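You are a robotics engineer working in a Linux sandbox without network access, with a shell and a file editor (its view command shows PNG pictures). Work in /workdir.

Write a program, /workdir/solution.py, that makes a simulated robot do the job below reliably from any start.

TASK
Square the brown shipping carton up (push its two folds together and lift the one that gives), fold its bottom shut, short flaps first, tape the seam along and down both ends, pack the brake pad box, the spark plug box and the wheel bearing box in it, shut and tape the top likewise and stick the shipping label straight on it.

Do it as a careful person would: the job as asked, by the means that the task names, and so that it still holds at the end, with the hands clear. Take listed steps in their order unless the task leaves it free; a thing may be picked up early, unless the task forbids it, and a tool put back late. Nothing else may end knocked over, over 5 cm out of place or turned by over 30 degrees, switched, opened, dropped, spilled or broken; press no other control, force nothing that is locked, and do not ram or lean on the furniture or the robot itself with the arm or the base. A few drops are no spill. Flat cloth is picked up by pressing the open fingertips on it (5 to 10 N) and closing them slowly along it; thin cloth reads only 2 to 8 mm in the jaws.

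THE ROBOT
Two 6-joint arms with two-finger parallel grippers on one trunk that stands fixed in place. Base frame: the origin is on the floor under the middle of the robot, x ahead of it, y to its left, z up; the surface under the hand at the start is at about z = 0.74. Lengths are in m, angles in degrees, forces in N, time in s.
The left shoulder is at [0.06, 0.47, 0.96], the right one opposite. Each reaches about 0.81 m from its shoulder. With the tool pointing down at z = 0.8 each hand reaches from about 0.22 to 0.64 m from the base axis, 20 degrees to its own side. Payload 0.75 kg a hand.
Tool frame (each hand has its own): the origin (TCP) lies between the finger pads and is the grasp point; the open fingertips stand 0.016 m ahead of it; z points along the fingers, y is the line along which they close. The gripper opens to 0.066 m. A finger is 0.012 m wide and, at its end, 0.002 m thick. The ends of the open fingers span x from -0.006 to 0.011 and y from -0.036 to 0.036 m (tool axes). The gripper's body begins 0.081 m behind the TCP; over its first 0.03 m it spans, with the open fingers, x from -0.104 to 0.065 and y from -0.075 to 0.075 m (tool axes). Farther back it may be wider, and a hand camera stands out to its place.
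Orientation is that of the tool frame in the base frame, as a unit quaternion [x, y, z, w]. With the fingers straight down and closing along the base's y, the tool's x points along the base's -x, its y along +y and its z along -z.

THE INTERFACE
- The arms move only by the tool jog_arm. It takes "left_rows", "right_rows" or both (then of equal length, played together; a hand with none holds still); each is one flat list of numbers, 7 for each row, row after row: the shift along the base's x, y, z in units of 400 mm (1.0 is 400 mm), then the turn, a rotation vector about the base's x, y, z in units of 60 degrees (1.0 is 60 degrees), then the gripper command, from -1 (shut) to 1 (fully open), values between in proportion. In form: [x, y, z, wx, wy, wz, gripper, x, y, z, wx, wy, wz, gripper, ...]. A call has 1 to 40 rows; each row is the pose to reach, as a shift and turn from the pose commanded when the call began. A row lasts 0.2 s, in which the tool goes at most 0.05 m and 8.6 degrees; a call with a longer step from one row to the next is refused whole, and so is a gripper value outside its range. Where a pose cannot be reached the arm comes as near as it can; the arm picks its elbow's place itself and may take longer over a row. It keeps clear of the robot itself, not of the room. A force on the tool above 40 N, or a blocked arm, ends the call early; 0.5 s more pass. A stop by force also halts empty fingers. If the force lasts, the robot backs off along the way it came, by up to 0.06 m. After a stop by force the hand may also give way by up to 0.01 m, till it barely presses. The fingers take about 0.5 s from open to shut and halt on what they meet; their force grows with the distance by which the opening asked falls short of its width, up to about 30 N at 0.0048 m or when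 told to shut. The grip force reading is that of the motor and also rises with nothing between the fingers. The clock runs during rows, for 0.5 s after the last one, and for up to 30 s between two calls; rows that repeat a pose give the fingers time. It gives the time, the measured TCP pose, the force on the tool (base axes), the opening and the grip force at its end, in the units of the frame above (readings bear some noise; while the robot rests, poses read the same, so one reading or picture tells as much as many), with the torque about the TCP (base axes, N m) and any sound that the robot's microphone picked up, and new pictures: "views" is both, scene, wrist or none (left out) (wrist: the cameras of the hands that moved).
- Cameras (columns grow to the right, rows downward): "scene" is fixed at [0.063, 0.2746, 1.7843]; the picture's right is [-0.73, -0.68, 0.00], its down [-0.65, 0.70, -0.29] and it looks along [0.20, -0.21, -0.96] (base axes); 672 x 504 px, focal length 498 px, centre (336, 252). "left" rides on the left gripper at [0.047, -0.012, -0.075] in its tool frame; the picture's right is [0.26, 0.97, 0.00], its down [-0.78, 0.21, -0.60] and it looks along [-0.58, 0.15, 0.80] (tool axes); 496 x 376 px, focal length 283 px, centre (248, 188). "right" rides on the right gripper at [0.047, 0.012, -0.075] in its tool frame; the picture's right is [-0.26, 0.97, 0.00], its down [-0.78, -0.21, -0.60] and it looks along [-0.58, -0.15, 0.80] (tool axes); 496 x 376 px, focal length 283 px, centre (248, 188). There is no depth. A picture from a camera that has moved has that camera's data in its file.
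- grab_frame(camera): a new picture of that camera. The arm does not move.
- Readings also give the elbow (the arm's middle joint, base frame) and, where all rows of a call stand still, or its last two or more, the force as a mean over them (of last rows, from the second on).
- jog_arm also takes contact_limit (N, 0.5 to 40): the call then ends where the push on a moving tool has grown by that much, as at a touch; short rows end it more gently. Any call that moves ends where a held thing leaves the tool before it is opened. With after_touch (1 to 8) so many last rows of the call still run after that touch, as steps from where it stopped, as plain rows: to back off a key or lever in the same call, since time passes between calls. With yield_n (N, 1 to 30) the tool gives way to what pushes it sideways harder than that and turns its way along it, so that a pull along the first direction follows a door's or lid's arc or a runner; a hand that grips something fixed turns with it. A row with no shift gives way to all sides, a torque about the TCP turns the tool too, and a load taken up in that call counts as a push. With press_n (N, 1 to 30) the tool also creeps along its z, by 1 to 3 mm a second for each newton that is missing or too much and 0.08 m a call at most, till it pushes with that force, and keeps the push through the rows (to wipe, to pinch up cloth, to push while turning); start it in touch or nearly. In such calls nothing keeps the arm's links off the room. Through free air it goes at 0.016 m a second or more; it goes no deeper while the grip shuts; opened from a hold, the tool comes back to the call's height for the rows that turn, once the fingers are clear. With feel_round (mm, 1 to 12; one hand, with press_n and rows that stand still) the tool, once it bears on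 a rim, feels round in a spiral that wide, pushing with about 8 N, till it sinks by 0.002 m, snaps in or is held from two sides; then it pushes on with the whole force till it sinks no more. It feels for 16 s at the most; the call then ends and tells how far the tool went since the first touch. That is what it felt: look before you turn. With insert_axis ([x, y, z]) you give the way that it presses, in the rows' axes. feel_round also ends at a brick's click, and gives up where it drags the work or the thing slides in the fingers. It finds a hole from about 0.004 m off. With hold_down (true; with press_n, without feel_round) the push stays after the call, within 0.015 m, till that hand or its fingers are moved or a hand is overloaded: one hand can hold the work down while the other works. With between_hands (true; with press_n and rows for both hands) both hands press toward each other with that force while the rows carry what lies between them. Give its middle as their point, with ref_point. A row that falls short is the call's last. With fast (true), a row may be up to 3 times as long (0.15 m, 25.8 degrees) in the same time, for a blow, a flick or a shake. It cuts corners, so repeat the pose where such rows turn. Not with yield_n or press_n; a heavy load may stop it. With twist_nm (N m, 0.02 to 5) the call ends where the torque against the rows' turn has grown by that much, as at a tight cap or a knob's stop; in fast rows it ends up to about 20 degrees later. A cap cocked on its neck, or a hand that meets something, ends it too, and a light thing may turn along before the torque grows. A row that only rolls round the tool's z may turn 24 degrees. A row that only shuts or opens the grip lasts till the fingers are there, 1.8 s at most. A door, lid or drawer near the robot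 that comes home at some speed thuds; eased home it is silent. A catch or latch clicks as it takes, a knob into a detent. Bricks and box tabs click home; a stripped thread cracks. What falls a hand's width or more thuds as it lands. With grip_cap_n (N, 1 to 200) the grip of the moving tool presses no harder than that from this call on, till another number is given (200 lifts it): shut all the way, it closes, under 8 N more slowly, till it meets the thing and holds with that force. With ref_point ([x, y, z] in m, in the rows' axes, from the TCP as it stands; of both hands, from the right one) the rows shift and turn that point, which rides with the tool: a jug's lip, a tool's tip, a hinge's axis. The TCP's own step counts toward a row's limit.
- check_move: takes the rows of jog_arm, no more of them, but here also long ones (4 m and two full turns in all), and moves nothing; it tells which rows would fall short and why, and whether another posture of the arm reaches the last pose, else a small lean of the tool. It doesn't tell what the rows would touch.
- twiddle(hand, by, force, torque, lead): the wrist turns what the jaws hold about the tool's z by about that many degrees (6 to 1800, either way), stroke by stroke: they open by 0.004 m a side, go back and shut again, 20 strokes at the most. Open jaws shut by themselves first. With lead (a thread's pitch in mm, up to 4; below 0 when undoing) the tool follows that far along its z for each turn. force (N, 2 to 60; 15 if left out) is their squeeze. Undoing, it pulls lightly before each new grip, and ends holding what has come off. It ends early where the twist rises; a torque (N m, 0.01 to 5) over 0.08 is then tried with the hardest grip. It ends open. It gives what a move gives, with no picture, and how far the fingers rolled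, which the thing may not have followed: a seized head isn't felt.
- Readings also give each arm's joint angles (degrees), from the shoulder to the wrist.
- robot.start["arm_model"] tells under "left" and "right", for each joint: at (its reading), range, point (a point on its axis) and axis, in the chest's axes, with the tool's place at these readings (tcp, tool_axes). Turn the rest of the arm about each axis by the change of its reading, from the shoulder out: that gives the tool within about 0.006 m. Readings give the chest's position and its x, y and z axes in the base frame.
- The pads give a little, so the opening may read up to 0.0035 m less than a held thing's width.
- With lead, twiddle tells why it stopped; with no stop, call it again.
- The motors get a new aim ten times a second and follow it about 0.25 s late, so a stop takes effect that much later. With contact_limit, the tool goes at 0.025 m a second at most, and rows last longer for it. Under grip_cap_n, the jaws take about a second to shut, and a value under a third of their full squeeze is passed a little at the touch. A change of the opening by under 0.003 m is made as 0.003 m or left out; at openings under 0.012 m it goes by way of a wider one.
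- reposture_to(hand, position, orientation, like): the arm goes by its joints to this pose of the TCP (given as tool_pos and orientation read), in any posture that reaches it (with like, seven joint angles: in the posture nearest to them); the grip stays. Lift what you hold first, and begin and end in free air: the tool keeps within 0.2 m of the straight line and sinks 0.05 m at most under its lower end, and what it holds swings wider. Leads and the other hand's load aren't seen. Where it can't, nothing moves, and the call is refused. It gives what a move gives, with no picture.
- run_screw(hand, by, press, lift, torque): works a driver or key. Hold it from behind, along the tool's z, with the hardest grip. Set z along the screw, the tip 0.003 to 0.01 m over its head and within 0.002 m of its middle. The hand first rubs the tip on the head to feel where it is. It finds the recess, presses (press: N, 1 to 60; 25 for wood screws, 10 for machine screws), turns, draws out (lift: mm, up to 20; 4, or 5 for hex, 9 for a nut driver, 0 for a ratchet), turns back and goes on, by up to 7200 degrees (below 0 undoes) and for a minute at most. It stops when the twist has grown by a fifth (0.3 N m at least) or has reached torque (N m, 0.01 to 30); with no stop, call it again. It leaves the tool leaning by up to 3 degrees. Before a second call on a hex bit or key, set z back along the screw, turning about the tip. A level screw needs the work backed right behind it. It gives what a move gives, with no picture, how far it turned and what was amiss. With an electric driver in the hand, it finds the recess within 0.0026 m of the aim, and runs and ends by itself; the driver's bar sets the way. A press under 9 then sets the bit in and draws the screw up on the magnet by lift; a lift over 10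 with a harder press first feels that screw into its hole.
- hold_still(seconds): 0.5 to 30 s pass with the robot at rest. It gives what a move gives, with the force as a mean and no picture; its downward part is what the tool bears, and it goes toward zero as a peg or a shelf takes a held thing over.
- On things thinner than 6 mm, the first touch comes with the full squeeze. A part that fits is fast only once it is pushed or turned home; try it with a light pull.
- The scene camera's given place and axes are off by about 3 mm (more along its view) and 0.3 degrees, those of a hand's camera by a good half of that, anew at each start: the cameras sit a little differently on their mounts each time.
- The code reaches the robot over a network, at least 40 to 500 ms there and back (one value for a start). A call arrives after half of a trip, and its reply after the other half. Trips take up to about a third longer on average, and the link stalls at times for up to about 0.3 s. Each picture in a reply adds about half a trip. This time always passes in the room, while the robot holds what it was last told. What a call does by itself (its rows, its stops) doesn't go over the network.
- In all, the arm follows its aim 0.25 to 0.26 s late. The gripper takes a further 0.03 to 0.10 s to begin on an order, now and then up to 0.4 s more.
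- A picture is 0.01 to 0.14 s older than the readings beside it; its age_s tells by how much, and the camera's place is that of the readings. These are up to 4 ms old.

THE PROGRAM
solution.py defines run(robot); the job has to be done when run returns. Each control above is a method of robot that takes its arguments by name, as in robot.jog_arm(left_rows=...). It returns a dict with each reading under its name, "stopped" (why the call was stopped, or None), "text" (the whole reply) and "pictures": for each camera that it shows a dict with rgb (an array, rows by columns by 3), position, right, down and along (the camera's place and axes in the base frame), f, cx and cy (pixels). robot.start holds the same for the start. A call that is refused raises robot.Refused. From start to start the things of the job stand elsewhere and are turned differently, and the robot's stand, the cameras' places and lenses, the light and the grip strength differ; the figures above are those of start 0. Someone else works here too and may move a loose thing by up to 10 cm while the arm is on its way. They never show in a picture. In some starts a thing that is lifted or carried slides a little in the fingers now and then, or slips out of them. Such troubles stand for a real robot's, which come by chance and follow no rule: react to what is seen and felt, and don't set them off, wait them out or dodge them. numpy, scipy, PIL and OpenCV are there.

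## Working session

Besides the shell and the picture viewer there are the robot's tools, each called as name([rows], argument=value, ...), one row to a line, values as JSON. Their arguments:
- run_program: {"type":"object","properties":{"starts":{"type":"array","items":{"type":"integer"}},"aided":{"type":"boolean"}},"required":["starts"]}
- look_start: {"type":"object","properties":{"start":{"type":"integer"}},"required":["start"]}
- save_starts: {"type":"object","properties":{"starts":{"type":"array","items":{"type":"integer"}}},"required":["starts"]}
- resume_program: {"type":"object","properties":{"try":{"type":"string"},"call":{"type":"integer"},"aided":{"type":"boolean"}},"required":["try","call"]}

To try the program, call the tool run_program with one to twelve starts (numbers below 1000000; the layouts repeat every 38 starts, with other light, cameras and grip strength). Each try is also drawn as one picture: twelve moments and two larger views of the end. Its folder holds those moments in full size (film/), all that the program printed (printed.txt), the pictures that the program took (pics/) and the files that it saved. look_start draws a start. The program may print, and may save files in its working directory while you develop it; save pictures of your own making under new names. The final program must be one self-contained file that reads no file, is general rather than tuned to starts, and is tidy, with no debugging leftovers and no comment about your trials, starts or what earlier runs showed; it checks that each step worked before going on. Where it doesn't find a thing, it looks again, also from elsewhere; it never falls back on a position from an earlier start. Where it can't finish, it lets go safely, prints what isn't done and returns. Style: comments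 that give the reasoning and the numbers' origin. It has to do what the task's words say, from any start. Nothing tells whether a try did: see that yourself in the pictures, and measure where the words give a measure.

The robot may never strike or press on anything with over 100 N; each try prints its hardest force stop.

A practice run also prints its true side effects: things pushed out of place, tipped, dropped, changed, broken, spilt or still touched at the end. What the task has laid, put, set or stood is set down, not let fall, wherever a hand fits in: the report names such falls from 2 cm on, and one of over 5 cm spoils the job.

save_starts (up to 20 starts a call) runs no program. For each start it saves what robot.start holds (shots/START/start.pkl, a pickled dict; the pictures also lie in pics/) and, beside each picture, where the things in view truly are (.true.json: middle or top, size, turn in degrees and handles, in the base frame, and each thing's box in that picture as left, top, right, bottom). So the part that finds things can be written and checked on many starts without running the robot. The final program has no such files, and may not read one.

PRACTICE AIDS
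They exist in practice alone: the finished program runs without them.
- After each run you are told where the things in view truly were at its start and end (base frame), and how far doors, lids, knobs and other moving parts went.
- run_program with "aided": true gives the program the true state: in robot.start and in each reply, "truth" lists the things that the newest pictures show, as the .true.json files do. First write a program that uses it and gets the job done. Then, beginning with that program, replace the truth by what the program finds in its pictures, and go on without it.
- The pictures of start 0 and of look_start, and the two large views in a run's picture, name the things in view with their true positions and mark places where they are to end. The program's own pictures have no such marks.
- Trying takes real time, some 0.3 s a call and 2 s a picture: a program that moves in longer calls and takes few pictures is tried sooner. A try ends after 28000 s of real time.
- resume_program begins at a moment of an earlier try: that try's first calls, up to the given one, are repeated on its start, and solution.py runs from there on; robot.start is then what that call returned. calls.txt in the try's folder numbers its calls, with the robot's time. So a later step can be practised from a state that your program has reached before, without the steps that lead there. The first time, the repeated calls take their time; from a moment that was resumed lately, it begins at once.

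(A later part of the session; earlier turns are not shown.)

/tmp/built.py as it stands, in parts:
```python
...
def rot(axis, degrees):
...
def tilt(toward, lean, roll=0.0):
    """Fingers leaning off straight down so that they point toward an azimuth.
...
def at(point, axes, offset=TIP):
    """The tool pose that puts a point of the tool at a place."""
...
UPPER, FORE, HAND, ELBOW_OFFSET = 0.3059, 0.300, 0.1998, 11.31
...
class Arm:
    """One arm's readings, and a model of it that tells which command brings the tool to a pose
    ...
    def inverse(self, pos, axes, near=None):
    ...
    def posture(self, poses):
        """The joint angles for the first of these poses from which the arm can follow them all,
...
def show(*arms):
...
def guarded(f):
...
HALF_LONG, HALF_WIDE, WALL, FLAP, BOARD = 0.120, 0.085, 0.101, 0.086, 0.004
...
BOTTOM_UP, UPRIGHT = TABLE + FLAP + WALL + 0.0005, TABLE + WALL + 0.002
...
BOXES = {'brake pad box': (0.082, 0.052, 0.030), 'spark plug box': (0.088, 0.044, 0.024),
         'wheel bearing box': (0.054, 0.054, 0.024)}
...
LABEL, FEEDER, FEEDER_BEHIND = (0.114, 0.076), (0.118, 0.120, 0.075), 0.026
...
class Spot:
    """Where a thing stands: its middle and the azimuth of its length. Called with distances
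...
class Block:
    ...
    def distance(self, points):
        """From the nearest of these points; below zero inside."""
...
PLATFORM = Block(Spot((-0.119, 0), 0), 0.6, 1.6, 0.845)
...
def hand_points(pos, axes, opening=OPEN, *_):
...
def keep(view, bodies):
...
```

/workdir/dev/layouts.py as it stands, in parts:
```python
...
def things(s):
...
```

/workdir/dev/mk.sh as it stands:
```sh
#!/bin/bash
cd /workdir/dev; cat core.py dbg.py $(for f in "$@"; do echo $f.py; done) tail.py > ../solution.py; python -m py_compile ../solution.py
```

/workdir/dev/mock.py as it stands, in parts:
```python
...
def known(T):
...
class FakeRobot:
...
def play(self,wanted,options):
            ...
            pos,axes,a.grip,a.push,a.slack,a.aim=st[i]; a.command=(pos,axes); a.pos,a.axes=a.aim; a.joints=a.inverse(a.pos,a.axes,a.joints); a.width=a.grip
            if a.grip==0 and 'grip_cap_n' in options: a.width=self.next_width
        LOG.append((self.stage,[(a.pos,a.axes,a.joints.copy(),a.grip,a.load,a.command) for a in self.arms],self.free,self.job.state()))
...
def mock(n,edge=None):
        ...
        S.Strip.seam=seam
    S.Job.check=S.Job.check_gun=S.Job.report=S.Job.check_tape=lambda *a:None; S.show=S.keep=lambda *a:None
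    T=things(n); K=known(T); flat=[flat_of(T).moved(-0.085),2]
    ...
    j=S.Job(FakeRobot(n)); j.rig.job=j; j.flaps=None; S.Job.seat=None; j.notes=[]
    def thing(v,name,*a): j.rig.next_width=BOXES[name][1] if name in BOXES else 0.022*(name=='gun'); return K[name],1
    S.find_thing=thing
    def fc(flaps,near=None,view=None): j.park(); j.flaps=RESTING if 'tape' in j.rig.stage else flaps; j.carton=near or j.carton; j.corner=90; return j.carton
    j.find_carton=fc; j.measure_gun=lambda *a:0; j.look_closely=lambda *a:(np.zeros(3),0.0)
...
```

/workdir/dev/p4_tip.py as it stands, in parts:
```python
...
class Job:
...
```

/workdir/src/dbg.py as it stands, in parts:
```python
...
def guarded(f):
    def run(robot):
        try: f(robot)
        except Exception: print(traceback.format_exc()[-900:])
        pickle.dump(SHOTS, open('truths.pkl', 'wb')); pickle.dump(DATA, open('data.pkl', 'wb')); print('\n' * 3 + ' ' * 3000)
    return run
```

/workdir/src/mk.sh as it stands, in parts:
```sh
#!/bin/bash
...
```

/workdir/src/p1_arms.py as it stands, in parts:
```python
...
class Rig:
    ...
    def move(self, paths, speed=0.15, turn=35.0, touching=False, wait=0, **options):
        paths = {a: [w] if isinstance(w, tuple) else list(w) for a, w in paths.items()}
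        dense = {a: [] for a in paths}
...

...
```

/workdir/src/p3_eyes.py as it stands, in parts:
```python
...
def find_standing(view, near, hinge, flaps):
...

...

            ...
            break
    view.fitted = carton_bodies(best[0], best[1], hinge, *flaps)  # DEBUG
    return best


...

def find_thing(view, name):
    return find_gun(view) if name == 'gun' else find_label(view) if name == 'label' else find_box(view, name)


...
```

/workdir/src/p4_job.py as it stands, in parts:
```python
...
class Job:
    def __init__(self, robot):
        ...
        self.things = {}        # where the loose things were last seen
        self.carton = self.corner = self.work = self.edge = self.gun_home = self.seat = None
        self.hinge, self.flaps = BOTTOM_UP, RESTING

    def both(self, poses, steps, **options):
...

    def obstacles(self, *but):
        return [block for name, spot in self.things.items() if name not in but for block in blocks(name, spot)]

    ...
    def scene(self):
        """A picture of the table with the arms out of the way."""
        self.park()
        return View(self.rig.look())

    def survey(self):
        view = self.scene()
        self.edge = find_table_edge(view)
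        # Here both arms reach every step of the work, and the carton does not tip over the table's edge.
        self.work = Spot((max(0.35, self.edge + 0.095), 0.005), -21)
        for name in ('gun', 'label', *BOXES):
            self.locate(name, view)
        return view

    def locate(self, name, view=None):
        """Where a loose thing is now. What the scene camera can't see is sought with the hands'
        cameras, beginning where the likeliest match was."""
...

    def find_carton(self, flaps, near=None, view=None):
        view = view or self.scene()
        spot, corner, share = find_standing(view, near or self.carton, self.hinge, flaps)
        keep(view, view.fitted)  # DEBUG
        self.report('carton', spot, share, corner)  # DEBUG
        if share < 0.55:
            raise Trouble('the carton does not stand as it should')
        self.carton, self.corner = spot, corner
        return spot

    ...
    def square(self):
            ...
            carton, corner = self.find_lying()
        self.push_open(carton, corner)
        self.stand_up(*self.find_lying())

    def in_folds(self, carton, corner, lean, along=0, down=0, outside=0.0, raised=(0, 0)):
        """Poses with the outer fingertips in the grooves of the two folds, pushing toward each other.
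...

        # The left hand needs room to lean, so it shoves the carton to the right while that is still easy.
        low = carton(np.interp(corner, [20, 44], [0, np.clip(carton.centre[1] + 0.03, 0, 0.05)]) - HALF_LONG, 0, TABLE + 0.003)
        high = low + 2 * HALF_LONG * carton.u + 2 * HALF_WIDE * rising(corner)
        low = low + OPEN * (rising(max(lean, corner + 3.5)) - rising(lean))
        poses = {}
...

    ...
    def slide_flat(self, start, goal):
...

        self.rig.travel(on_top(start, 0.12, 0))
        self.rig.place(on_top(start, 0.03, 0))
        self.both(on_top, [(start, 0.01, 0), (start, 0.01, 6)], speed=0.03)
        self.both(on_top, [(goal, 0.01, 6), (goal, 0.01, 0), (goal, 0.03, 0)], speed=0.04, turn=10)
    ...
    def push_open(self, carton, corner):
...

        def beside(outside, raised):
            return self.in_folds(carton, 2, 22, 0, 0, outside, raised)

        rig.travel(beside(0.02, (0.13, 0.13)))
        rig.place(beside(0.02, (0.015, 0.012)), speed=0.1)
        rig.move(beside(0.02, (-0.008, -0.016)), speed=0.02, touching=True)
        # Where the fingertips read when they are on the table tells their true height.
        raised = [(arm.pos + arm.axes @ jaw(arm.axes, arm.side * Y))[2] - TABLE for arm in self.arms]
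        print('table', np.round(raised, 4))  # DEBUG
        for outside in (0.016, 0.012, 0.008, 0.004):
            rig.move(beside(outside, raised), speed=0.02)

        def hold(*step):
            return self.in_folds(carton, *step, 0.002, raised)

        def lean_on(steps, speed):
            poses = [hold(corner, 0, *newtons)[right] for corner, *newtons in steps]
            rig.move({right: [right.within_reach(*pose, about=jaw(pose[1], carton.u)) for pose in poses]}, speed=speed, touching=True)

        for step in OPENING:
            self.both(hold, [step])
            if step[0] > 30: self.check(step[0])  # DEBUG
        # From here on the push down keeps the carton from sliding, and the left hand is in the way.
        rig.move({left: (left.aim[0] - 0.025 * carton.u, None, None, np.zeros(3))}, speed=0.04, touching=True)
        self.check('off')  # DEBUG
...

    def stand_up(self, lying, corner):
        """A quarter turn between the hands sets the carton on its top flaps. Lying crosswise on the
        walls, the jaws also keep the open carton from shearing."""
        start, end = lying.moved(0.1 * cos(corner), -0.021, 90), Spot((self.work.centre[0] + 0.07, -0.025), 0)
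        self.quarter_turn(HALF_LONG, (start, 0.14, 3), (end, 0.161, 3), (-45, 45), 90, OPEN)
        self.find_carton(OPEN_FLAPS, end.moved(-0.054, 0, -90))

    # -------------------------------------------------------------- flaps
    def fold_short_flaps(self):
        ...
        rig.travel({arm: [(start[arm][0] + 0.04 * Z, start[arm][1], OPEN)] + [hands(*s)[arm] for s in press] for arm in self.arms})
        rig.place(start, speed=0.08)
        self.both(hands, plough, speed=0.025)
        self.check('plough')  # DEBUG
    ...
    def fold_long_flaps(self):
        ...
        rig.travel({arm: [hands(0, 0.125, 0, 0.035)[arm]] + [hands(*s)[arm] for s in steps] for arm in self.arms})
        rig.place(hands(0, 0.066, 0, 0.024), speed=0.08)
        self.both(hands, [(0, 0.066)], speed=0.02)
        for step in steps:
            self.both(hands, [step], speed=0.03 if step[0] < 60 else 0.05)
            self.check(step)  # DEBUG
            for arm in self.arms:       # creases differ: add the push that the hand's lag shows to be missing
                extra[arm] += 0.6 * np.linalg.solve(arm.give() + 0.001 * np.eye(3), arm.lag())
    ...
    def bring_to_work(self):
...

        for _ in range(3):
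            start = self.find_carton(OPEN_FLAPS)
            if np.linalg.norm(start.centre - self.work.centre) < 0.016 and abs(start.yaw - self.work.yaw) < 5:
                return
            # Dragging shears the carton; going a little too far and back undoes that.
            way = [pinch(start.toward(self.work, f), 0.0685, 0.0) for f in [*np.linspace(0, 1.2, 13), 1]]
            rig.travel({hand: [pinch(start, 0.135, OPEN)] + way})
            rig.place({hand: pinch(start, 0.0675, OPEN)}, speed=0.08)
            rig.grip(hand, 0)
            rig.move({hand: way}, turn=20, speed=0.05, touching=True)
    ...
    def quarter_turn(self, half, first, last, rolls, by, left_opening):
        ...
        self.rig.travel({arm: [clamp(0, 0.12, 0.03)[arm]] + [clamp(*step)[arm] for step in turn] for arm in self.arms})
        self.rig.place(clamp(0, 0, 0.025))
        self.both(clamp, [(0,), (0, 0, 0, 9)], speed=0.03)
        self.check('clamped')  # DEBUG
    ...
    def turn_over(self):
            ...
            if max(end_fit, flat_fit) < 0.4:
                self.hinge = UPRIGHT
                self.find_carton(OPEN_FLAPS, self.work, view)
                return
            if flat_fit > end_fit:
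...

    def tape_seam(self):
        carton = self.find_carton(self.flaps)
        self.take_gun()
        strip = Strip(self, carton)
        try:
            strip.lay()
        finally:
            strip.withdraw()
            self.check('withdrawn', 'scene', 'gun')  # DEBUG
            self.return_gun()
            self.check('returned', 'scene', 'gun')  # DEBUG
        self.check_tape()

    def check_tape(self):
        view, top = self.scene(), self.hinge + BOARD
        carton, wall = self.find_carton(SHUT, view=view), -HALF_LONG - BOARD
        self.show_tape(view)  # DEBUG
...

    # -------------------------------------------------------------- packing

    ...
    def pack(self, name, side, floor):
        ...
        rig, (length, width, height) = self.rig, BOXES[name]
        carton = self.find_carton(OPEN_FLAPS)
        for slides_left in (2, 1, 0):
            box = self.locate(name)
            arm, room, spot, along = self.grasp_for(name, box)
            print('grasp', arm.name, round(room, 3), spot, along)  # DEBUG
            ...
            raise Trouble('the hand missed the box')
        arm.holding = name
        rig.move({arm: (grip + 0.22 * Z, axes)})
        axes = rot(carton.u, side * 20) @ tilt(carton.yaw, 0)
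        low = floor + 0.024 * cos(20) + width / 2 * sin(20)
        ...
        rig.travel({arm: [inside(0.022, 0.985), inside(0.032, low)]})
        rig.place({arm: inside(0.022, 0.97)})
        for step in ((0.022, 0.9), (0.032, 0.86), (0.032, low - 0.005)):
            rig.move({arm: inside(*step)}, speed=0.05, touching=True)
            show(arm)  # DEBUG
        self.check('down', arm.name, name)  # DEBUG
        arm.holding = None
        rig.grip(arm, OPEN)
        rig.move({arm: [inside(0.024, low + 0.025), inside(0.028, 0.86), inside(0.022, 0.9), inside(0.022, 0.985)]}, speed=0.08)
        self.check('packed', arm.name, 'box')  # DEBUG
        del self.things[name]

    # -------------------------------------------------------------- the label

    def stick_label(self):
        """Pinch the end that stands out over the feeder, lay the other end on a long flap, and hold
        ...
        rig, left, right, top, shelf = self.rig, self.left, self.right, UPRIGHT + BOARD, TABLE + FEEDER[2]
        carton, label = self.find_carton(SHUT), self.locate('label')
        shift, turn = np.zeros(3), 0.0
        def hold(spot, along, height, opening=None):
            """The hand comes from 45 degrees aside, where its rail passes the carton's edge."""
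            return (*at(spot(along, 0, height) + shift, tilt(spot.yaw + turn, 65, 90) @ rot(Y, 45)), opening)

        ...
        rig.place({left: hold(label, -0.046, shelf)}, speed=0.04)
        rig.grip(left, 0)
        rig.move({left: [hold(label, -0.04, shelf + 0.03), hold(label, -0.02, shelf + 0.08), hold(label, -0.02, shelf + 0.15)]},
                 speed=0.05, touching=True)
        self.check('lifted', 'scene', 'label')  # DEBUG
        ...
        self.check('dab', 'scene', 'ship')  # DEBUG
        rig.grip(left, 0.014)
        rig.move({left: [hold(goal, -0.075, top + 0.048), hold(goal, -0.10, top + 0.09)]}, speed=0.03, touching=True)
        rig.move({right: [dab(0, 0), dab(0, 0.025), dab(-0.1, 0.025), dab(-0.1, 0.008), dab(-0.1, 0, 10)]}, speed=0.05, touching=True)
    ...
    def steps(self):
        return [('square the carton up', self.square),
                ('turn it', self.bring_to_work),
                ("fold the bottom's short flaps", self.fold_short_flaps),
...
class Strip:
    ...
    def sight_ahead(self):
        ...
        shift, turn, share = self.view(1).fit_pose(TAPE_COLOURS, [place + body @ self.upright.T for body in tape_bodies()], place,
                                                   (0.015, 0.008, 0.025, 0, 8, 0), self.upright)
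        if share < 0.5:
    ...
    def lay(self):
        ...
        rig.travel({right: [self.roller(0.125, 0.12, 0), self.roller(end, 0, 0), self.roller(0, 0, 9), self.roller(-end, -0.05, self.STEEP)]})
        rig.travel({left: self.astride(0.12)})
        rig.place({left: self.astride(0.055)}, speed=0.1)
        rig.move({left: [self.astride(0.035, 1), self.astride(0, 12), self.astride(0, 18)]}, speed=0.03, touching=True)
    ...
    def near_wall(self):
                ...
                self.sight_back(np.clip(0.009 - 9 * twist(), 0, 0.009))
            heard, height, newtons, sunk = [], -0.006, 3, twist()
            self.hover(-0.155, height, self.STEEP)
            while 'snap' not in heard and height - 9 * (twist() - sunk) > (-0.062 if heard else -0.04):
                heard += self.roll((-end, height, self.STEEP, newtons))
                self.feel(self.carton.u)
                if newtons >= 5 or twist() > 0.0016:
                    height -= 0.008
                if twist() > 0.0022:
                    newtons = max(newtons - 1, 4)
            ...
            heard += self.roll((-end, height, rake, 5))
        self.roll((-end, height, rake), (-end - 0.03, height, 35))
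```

View /tmp/m.png

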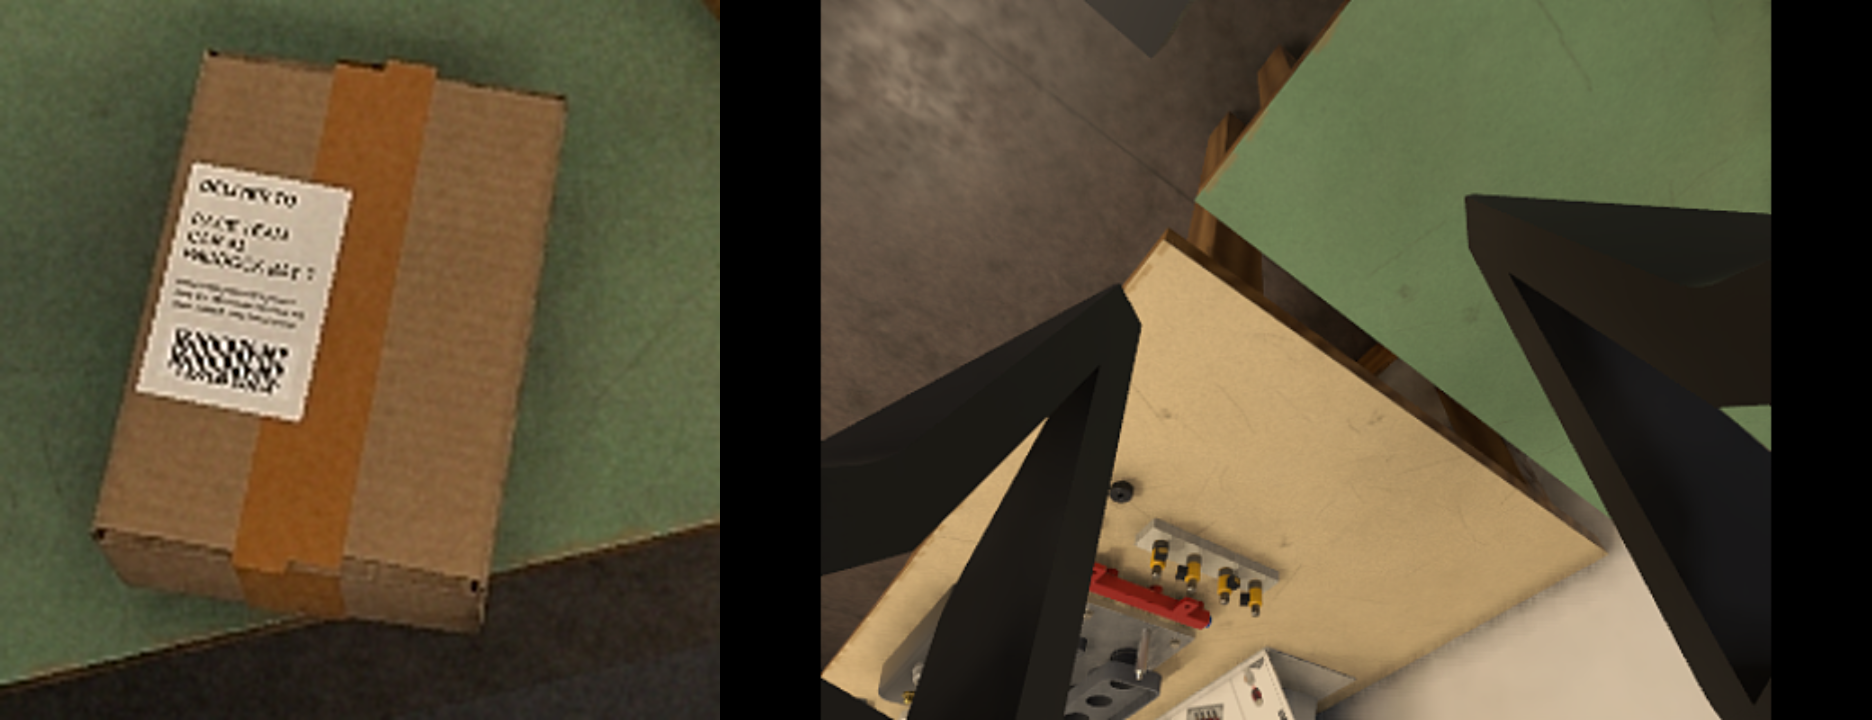

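```bash
cd /workdir
cat > /tmp/d5.py <<'E'
import sys; sys.path.insert(0,'/workdir/dev')
from mock import *
arm=Arm('left',FakeRobot(0).start)
for n in range(38):
    K=known(things(n)); L=K['label']; out=[]
    for aside in (45,30):
        p,a=at(L(-0.046,0,0.815),tilt(L.yaw,65,90)@rot(Y,aside)); q=arm.inverse(p,a); w=np.linalg.norm(p-HAND*a[:,2]-arm.shoulder)
        p2,_=at(L(-0.1,0,0.84),a); q2=arm.inverse(p2,a)
        out.append('%.3f %s room %d'%(w,np.round(q).astype(int),arm.posture([(p2,a),(p,a)])[1]))
    if n in (25,35,7,14) or w>0.5 or arm.posture([(p2,a),(p,a)])[1]<15: print(n,L,*out,sep=' | ')
print(np.round(tilt(0,65,90)@rot(Y,45),2))
print(np.round([known(things(n))['label'].yaw for n in range(38)]))
E
python /tmp/d5.py
```

```text
7 | (0.5430,0.3050,0.0) | 0.443 [-47  47  97  76  79 -35] room 23 | 0.388 [-45  39 112  89  66 -45] room 30
14 | (0.4930,0.3550,0.0) | 0.374 [-47  40 115  78  76 -46] room 30 | 0.319 [-46  33 128  94  66 -57] room 36
20 | (0.5250,0.2640,23.0) | 0.554 [-50  64  59  58 104 -23] room 6 | 0.501 [-52  52  80  63  88 -32] room 17
25 | (0.5470,0.2850,37.0) | 0.606 [-44  85  13  63 123  -5] room -15 | 0.556 [-46  62  58  58 100 -25] room 7
35 | (0.6290,0.2920,30.0) | 0.636 [-40  86  12  67 113   2] room -15 | 0.582 [-41  69  44  65  93 -13] room 0
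[[-0.64  0.42  0.64]
 [ 0.71  0.    0.71]
 [ 0.3   0.91 -0.3 ]]
[  8.   0.  16.   4.   0.  -8. -31.   0.   0.  -7.   0.  17.   0.  10.   0.   0. -24.  28.   0.  19.  23.   0.   0.   7.  26.  37.   0.   0.  31.   6.  21.  17.   1.   0. -12.  30.  24.   0.]
```

```bash
cd /workdir && cat > /tmp/d5.py <<'E'
import sys; sys.path.insert(0,'/workdir/dev')
from mock import *
arm=Arm('left',FakeRobot(0).start)
for aside in (-30,-15,0,15,30):
    R=[]
    def hold(L,al,h): return at(L(al,0,h),tilt(L.yaw,65,90)@rot(Y,aside))
    for n in range(38):
        L=known(things(n))['label']; P=[hold(L,-0.1,1.015),hold(L,-0.1,0.84),hold(L,-0.046,0.815),hold(L,-0.02,0.965)]
        q,room=arm.posture(P); w=[np.linalg.norm(p-HAND*a[:,2]-arm.shoulder) for p,a in P]
        R.append((round(room),round(min(w),2),round(max(w),2),round(min(PLATFORM.distance(hand_points(*p)) for p in P),3), round(min(abs(arm.inverse(*p)[4]) for p in P))))
    G=Spot((0.355,0),-22).moved(0,0.043); P=[hold(G,-0.017,0.97),hold(G,-0.032,0.896),hold(G,-0.1,0.94)]
    print(aside,np.min(R,0),np.max(R,0)[2],'carton',np.round(arm.posture(P)[0]),round(arm.posture(P)[1]),round(min(PLATFORM.distance(hand_points(*p)) for p in P),3))
E
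python /tmp/d5.py
```

```text
-30 [9.    0.12  0.21  0.019 8.   ] 0.42 carton [-56.   7. 126.  -3. -21.  79.] 37 0.057
-15 [0.    0.12  0.21  0.018 3.   ] 0.44 carton [-65.   8. 121. -63. -27. 132.] 43 0.046
0 [14.    0.15  0.22  0.02  7.  ] 0.49 carton [-72.  13. 113. -90. -44. 153.] 22 0.04
15 [10.     0.19   0.26   0.018 20.   ] 0.54 carton [-76.  21. 101.  78.  62. -18.] 42 0.034
30 [ 1.     0.22   0.3    0.024 15.   ] 0.59 carton [-78.  31.  87.  71.  79. -12.] 33 0.031
```

```bash
cd /workdir && cp -r src dev/src_098 && python - <<'E'
p='src/p4_job.py'; s=open(p).read()
def rep(a,b,n=1):
    global s
    assert s.count(a)>=1,a
    s=s.replace(a,b)
rep('''        self.carton = self.corner = self.work = self.edge = self.gun_home = self.seat = None
        self.hinge, self.flaps = BOTTOM_UP, RESTING
''','''        self.carton = self.work = self.edge = self.view = self.gun_home = self.seat = self.taken_from = None
        self.hinge, self.raised = BOTTOM_UP, (0, 0)
''')
rep('''    def obstacles(self, *but):''','''    def let_go(self):
        """After trouble: back away from whatever the hands touch, and put down what they hold."""
        rig, left, right = self.rig, self.left, self.right
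        for arm in self.arms:
            if arm.width < 0.004 and arm.holding != 'label':
                arm.holding, arm.load = None, 0.0
        empty = [arm for arm in self.arms if not arm.holding]
        rig.move({arm: [(arm.pos, arm.axes, arm.grip or 0.02, np.zeros(3)), (arm.pos, None)] for arm in empty}, touching=True, wait=3)
        for arm in empty:
            arm.contact = TIP
        rig.move({arm: (arm.pos - 0.025 * arm.axes[:, 2] + 0.005 * Z, None) for arm in empty}, speed=0.05)
        self.rise(TABLE + 0.32)
        if right.holding == 'gun':
            self.return_gun()
        for arm in self.arms:
            if arm.holding in BOXES:
                grip, axes = self.taken_from
                rig.travel({arm: (grip + 0.06 * Z, axes)}, 0.18)
                rig.move({arm: (grip, axes)}, speed=0.04, touching=True)
                arm.holding = None
                rig.grip(arm, OPEN)
                self.rise(TABLE + 0.25, arm)
        left.holding = None
        self.park()

    def obstacles(self, *but):''')
rep('''        self.park()
        return View(self.rig.look())
''','''        self.park()
        self.view = View(self.rig.look())
        return self.view

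    def confirm(self, carton):
        """If someone has moved the carton while the hands were on their way, the table shows where card was."""
        grid = carton, *[np.arange(-0.3, 0.3, 0.004)] * 2, TABLE
        card = self.view.plan(self.view.mask('card') * (self.view.tone[..., 2] > -0.9), *grid)
        now = View(self.rig.look())
        bared = ndimage.binary_erosion((card > 0.7) & (now.plan(now.mask('table'), *grid) > 0.7))
        print('bared', bared.sum())  # DEBUG
        if bared.sum() > 30:
            raise Trouble('the carton has been moved')
''')
rep('''    def find_carton(self, flaps, near=None, view=None):
        view = view or self.scene()
        spot, corner, share = find_standing(view, near or self.carton, self.hinge, flaps)
        keep(view, view.fitted)  # DEBUG
''','''    def find_carton(self, *states, view=None):
        """The standing carton, with its flaps in one of these states."""
        view = view or self.scene()
        spot, corner, share = max((find_standing(view, self.carton, self.hinge, flaps) for flaps in states), key=lambda fit: fit[2])
        keep(view, carton_bodies(spot, corner, self.hinge, *states[0]))  # DEBUG
''')
rep("        self.carton, self.corner = spot, corner\n","        self.carton = spot\n")
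rep('''        self.push_open(carton, corner)
        self.stand_up(*self.find_lying())

    def in_folds(''','''        if corner < 76:
            self.push_open(carton, corner)
        if not 76 <= self.find_lying()[1] <= 108:
            raise Trouble('the carton does not stay open')

    def in_folds(''')
rep('''        # The left hand needs room to lean, so it shoves the carton to the right while that is still easy.
        low = carton(np.interp(corner, [20, 44], [0, np.clip(carton.centre[1] + 0.03, 0, 0.05)]) - HALF_LONG, 0, TABLE + 0.003)
''','''        # The left hand needs room to lean, so it shoves the carton to the right while that is still easy.
        before, now = np.interp([start, corner], [20, 44], [0, np.clip(carton.centre[1] + 0.03, 0, 0.05)])
        low = carton(now - before - HALF_LONG, 0, TABLE + 0.003)
''')
rep("outside=0.0, raised=(0, 0)):","outside=0.0, raised=(0, 0), start=2):")
rep('''        def beside(outside, raised):
            return self.in_folds(carton, 2, 22, 0, 0, outside, raised)

        rig.travel(beside(0.02, (0.13, 0.13)))
        rig.place(beside(0.02, (0.015, 0.012)), speed=0.1)
        rig.move(beside(0.02, (-0.008, -0.016)), speed=0.02, touching=True)
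        # Where the fingertips read when they are on the table tells their true height.
        raised = [(arm.pos + arm.axes @ jaw(arm.axes, arm.side * Y))[2] - TABLE for arm in self.arms]
        print('table', np.round(raised, 4))  # DEBUG
        for outside in (0.016, 0.012, 0.008, 0.004):
            rig.move(beside(outside, raised), speed=0.02)

        def hold(*step):
            return self.in_folds(carton, *step, 0.002, raised)
''','''        corner = 2 if corner < 5 else corner
        lean = np.interp(corner, *np.array(OPENING).T[:2])

        def beside(outside, raised):
            return self.in_folds(carton, corner, lean, 0, 0, outside, raised, corner)

        rig.travel(beside(0.02, (0.13 + 0.1 * sin(corner), 0.13)))
        self.confirm(carton)
        rig.place(beside(0.02, (0.015, 0.012)), speed=0.1)
        if corner == 2:     # where the fingertips read when they are on the table tells their true height
            rig.move(beside(0.02, (-0.008, -0.016)), speed=0.02, touching=True)
            self.raised = [(arm.pos + arm.axes @ jaw(arm.axes, arm.side * Y))[2] - TABLE for arm in self.arms]
        print('table', np.round(self.raised, 4))  # DEBUG
        for outside in (0.016, 0.012, 0.008, 0.004):
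            rig.move(beside(outside, self.raised), speed=0.02)

        def hold(*step):
            return self.in_folds(carton, *step, 0.002, self.raised, corner)
''')
rep("poses = [hold(corner, 0, *newtons)[right] for corner, *newtons in steps]","poses = [hold(angle, 0, *newtons)[right] for angle, *newtons in steps]")
rep('''        for step in OPENING:
            self.both(hold, [step])
            if step[0] > 30: self.check(step[0])  # DEBUG
''','''        for step in OPENING:
            if step[0] >= corner:
                self.both(hold, [step])
            if step[0] in (22, 44, 68): self.check(step[0])  # DEBUG
''')
rep('''    def stand_up(self, lying, corner):
        """A quarter turn between the hands sets the carton on its top flaps. Lying crosswise on the
        walls, the jaws also keep the open carton from shearing."""
        start, end = lying.moved(0.1 * cos(corner), -0.021, 90), Spot((self.work.centre[0] + 0.07, -0.025), 0)
        self.quarter_turn(HALF_LONG, (start, 0.14, 3), (end, 0.161, 3), (-45, 45), 90, OPEN)
        self.find_carton(OPEN_FLAPS, end.moved(-0.054, 0, -90))
''','''    def stand_up(self):
        """A quarter turn between the hands sets the carton on its top flaps. Lying crosswise on the
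        walls, the jaws also keep the open carton from shearing."""
        view = self.scene()
        lying, corner, share = find_lying(view)
        if self.carton is None or share > find_standing(view, self.carton, self.hinge, OPEN_FLAPS)[2]:
            if corner < 70:
                self.square()
                lying, corner = self.find_lying()
            start, end = lying.moved(0.1 * cos(corner), -0.021, 90), Spot((self.work.centre[0] + 0.07, -0.025), 0)
            self.carton = end.moved(-0.054, 0, -90)
            self.quarter_turn(HALF_LONG, (start, 0.14, 3), (end, 0.161, 3), (-45, 45), 90, OPEN)
        self.find_carton(OPEN_FLAPS)
''')
rep('''        self.rig.travel(on_top(start, 0.12, 0))
''','''        self.rig.travel(on_top(start, 0.12, 0))
        self.confirm(start)
''')
rep('''        rig.place(start, speed=0.08)
        self.both(hands, plough''','''        self.confirm(carton)
        rig.place(start, speed=0.08)
        self.both(hands, plough''')
rep('''        rig.place(hands(0, 0.066, 0, 0.024), speed=0.08)
''','''        self.confirm(carton)
        rig.place(hands(0, 0.066, 0, 0.024), speed=0.08)
''')
rep("            self.check(step)  # DEBUG\n","            if step[0] in (55, 90): self.check(step[0])  # DEBUG\n")
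rep('''            rig.place({hand: pinch(start, 0.0675, OPEN)}, speed=0.08)
''','''            self.confirm(start)
            rig.place({hand: pinch(start, 0.0675, OPEN)}, speed=0.08)
''')
rep('''        self.rig.place(clamp(0, 0, 0.025))
''','''        self.confirm(first[0])
        self.rig.place(clamp(0, 0, 0.025))
''')
rep('''                self.hinge = UPRIGHT
                self.find_carton(OPEN_FLAPS, self.work, view)
                return''','''                self.hinge, self.carton = UPRIGHT, self.work
                self.find_carton(OPEN_FLAPS, view=view)
                return''')
a=s.index("    def tape_seam(self):"); b=s.index("    # -------------------------------------------------------------- packing")
s=s[:a]+'''    def tape_seam(self):
        """A strip that has gone wrong is taped over when this is tried again."""
        strip = Strip(self, self.find_carton(RESTING, SHUT))
        self.take_gun()
        try:
            strip.lay()
        finally:
            strip.withdraw()
        self.return_gun()
        self.check('returned', 'scene', 'gun')  # DEBUG
        carton, top = self.find_carton(SHUT), self.hinge + BOARD
        self.show_tape(self.view)  # DEBUG
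        if taped(self.view, carton(-0.11, 0, top), carton(0.11, 0, top), carton.v) < 0.9:
            raise Trouble('the tape does not cover the seam')

'''+s[b:]
# packing
rep('''        arm.holding = name
        rig.move({arm: (grip + 0.22 * Z, axes)})
''','''        arm.holding, self.taken_from = name, (grip, axes)
        rig.move({arm: (grip + 0.22 * Z, axes)})
''')
rep('''        rig.place({arm: inside(0.022, 0.97)})
        for step in ((0.022, 0.9), (0.032, 0.86), (0.032, low - 0.005)):
            rig.move({arm: inside(*step)}, speed=0.05, touching=True)
            show(arm)  # DEBUG
        self.check('down', arm.name, name)  # DEBUG
        arm.holding = None
''','''        self.confirm(carton)
        rig.place({arm: inside(0.022, 0.97)})
        arm.holding = None      # should it slip out now, it is inside
        for step in ((0.022, 0.9), (0.032, 0.86), (0.032, low - 0.005)):
            rig.move({arm: inside(*step)}, speed=0.05, touching=True)
        self.check('down', arm.name, name)  # DEBUG
''')
rep('''        self.check('packed', arm.name, 'box')  # DEBUG
        del self.things[name]
''','''        self.check('packed', arm.name, 'box')  # DEBUG
        del self.things[name]
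        box, share = find_box(self.scene(), name)
        if share > 0.5 and np.linalg.norm(box.centre - carton.centre) > HALF_LONG + 0.03:
            raise Trouble('the box lies outside')
''')
rep("        carton = self.find_carton(OPEN_FLAPS)\n        for slides_left","        for slides_left")
rep("            box = self.locate(name)\n","            carton = self.find_carton(OPEN_FLAPS)\n            box = self.locate(name, self.view)\n")
# label
rep('"""The hand comes from 45 degrees aside, where its rail passes the carton\'s edge."""','"""The hand comes from a little aside, where the wrist is clear of its ends and of the platform."""')
rep("@ rot(Y, 45)), opening)","@ rot(Y, 15)), opening)")
rep("self.find_carton(SHUT), self.locate('label')","self.find_carton(SHUT), self.locate('label', self.view)")
rep("        rig.grip(left, 0)\n","        rig.grip(left, 0)\n        left.holding = 'label'\n")
rep("        rig.grip(left, 0.014)\n","        left.holding = None\n        rig.grip(left, 0.014)\n")
rep('''        self.park()
        self.check('end', 'scene', 'ship')  # DEBUG
''','''        carton = self.find_carton(SHUT)
        self.check('end', 'scene', 'ship')  # DEBUG
        stuck, share = find_stuck_label(self.view, carton.moved(0, 0.043), top)
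        print('label', np.round(1000 * (stuck.centre - carton.centre) @ carton.axes), round(stuck.yaw - carton.yaw, 1), round(share, 2))  # DEBUG
        if share < 0.5:
            raise Trouble('the label does not lie on the carton')
        if abs(stuck.yaw - carton.yaw) > 6:
            print(f'The label is {abs(stuck.yaw - carton.yaw):.0f} degrees askew.')
''')
rep("                ('turn it', self.bring_to_work),","                ('stand it up', self.stand_up),\n                ('turn it', self.bring_to_work),")
# strip
rep("(0.015, 0.008, 0.025, 0, 8, 0), self.upright)","(0.015, 0.008, 0.025, 0, 8, 0), self.upright, [0.022 * s for s in (Z, -Z, X, -X)])")
rep('''        rig.travel({left: self.astride(0.12)})
''','''        if abs(right.width - 0.022) > 0.002:
            raise Trouble('the gun has slid in the hand')
        rig.travel({left: self.astride(0.12)})
        self.job.confirm(self.carton)
''')
rep('''            heard, height, newtons, sunk = [], -0.006, 3, twist()
''','''            heard, height, newtons, sunk, laid = [], -0.006, 3, twist(), 0.0
''')
rep('''            while 'snap' not in heard and height - 9 * (twist() - sunk) > (-0.062 if heard else -0.04):
                heard += self.roll((-end, height, self.STEEP, newtons))
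                self.feel(self.carton.u)
''','''            while 'snap' not in heard and height - 9 * (twist() - sunk) > (-0.062 if heard else -0.04):
                heard += self.roll((-end, height, self.STEEP, newtons))
                self.feel(self.carton.u)
                if self.rig.heard:
                    laid = 9 * (twist() - sunk) - height
''')
rep('''        self.roll((-end, height, rake), (-end - 0.03, height, 35))
''','''        self.roll((-end, height, rake), (-end - 0.03, height, 35))
        print('laid', laid)  # DEBUG
        if laid < 0.028:        # at the last rip; the tape goes on for up to 26 mm more
            raise Trouble('the tape does not reach down the near end')
''')
s+='''

def run(robot):
    """Each step begins by looking at how things stand, so it can simply be tried again."""
    job = Job(robot)
    steps = job.steps()
    for done, (what, step) in enumerate(steps):
        print('=====', what, job.rig.time)  # DEBUG
        for _ in range(4):
            try:
                step()
                break
            except (Trouble, robot.Refused) as trouble:
                print(f'Trying to {what}: {trouble}.')
                job.check('trouble', 'scene', 'box', 'gun', 'ship')  # DEBUG
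                job.recover()
        else:
            print('Not done: ' + '; '.join(what for what, _ in steps[done:]) + '.')
            return
    print('All done.')
'''
rep('''    def let_go(self):
''','''    def recover(self):
        for _ in range(3):
            try:
                return self.let_go()
            except (Trouble, self.rig.robot.Refused) as trouble:
                print(f'Trying to let go: {trouble}.')

    def let_go(self):
''')
open(p,'w').write(s)

p='src/p3_eyes.py'; s=open(p).read()
rep("    view.fitted = carton_bodies(best[0], best[1], hinge, *flaps)  # DEBUG\n","")
rep('''def find_thing(''','''def find_stuck_label(view, near, top):
    (x, y, yaw), share = view.fit(view.mask('white'), lambda x, y, yaw: [cuboid(Spot((x, y), yaw), *LABEL, top, top)],
                                  (*near.centre[:2], near.yaw), (0.03, 0.03, 15), 0.03)
    return Spot((x, y), yaw), share


def find_thing(''')
open(p,'w').write(s)

p='src/p1_arms.py'; s=open(p).read()
rep('''        for _ in range(3):
            off = {a: g for a, g in goals.items() if np.linalg.norm(g[0] - a.pos) > within}
            if off:
                self.move(off)
        if any(np.linalg.norm(g[0] - a.pos) > 0.01 for a, g in goals.items()):
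            raise Halted('a hand does not get to its place')
''','''        for limit in (0.03, 0.015, 0.012, 0.01):
            miss = {a: np.linalg.norm(g[0] - a.pos) for a, g in goals.items()}
            if max(miss.values()) > limit:
                raise Halted('a hand does not get to its place')
            if max(miss.values()) > within and limit > 0.01:
                self.move({a: g for a, g in goals.items() if miss[a] > within})
''')
rep("        paths = {a: [w] if isinstance","        if not paths:\n            return\n        paths = {a: [w] if isinstance")
open(p,'w').write(s)
E
cat > /tmp/full.py <<'E'
run = guarded(run)
E
src/mk.sh /tmp/full.py
python - <<'E'
p='/workdir/dev/mock.py'; s=open(p).read()
s=s.replace("def fc(flaps,near=None,view=None): j.park(); j.flaps=RESTING if 'tape' in j.rig.stage else flaps; j.carton=near or j.carton;","def fc(flaps,*more,view=None): j.park(); j.flaps=flaps;")
s=s.replace("S.Job.check=S.Job.check_gun=S.Job.report=S.Job.check_tape=","S.find_box=lambda *a:(None,0); S.find_stuck_label=lambda v,n,t:(n,1); S.Job.confirm=S.Job.show_tape=S.Job.check=S.Job.check_gun=S.Job.report=")
s=s.replace("def thing(v,name,*a):","def thing(v,name,*a):").replace("if a.grip==0 and 'grip_cap_n' in options: a.width=self.next_width","if a.grip==0 and ('grip_cap_n' in options or a.holding): a.width=self.next_width")
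open(p,'w').write(s)
E
python dev/mock.py 35 | cut -c1-600
```

```text
35 | 969 | ['cost 0.009'] | 02r:9@1.06 03r:9@1.06 05r:12@1.24 05l:6@1.03 09l:7@0.98 | 00he carton up/176 L near 0.001 brake@70 | 00he carton up/176 R near 0.002 wheel@70 | 06 carton over/328 R plat 0.029@268 | 13tape the top/673 R plat 0.027@454, GUN 0.011@384 | 14the label on/303 R carton -0.006@187
```

```bash
cd /workdir && ls && wc -l src/*.py && cat src/mk.sh && cat /tmp/full.py
```

```text
__pycache__
dev
pics
runs
shots
solution.py
src
start0
   38 src/dbg.py
   48 src/dbg_eyes.py
  390 src/p1_arms.py
  105 src/p2_things.py
  356 src/p3_eyes.py
  867 src/p4_job.py
 1804 total
#!/bin/bash
# mk.sh main.py : debug build
cd /workdir/src; cat p1_arms.py dbg.py p2_things.py $(ls p3_*.py 2>/dev/null) p4_job.py dbg_eyes.py "$@" > ../solution.py; python -m py_compile ../solution.py
run = guarded(run)
```

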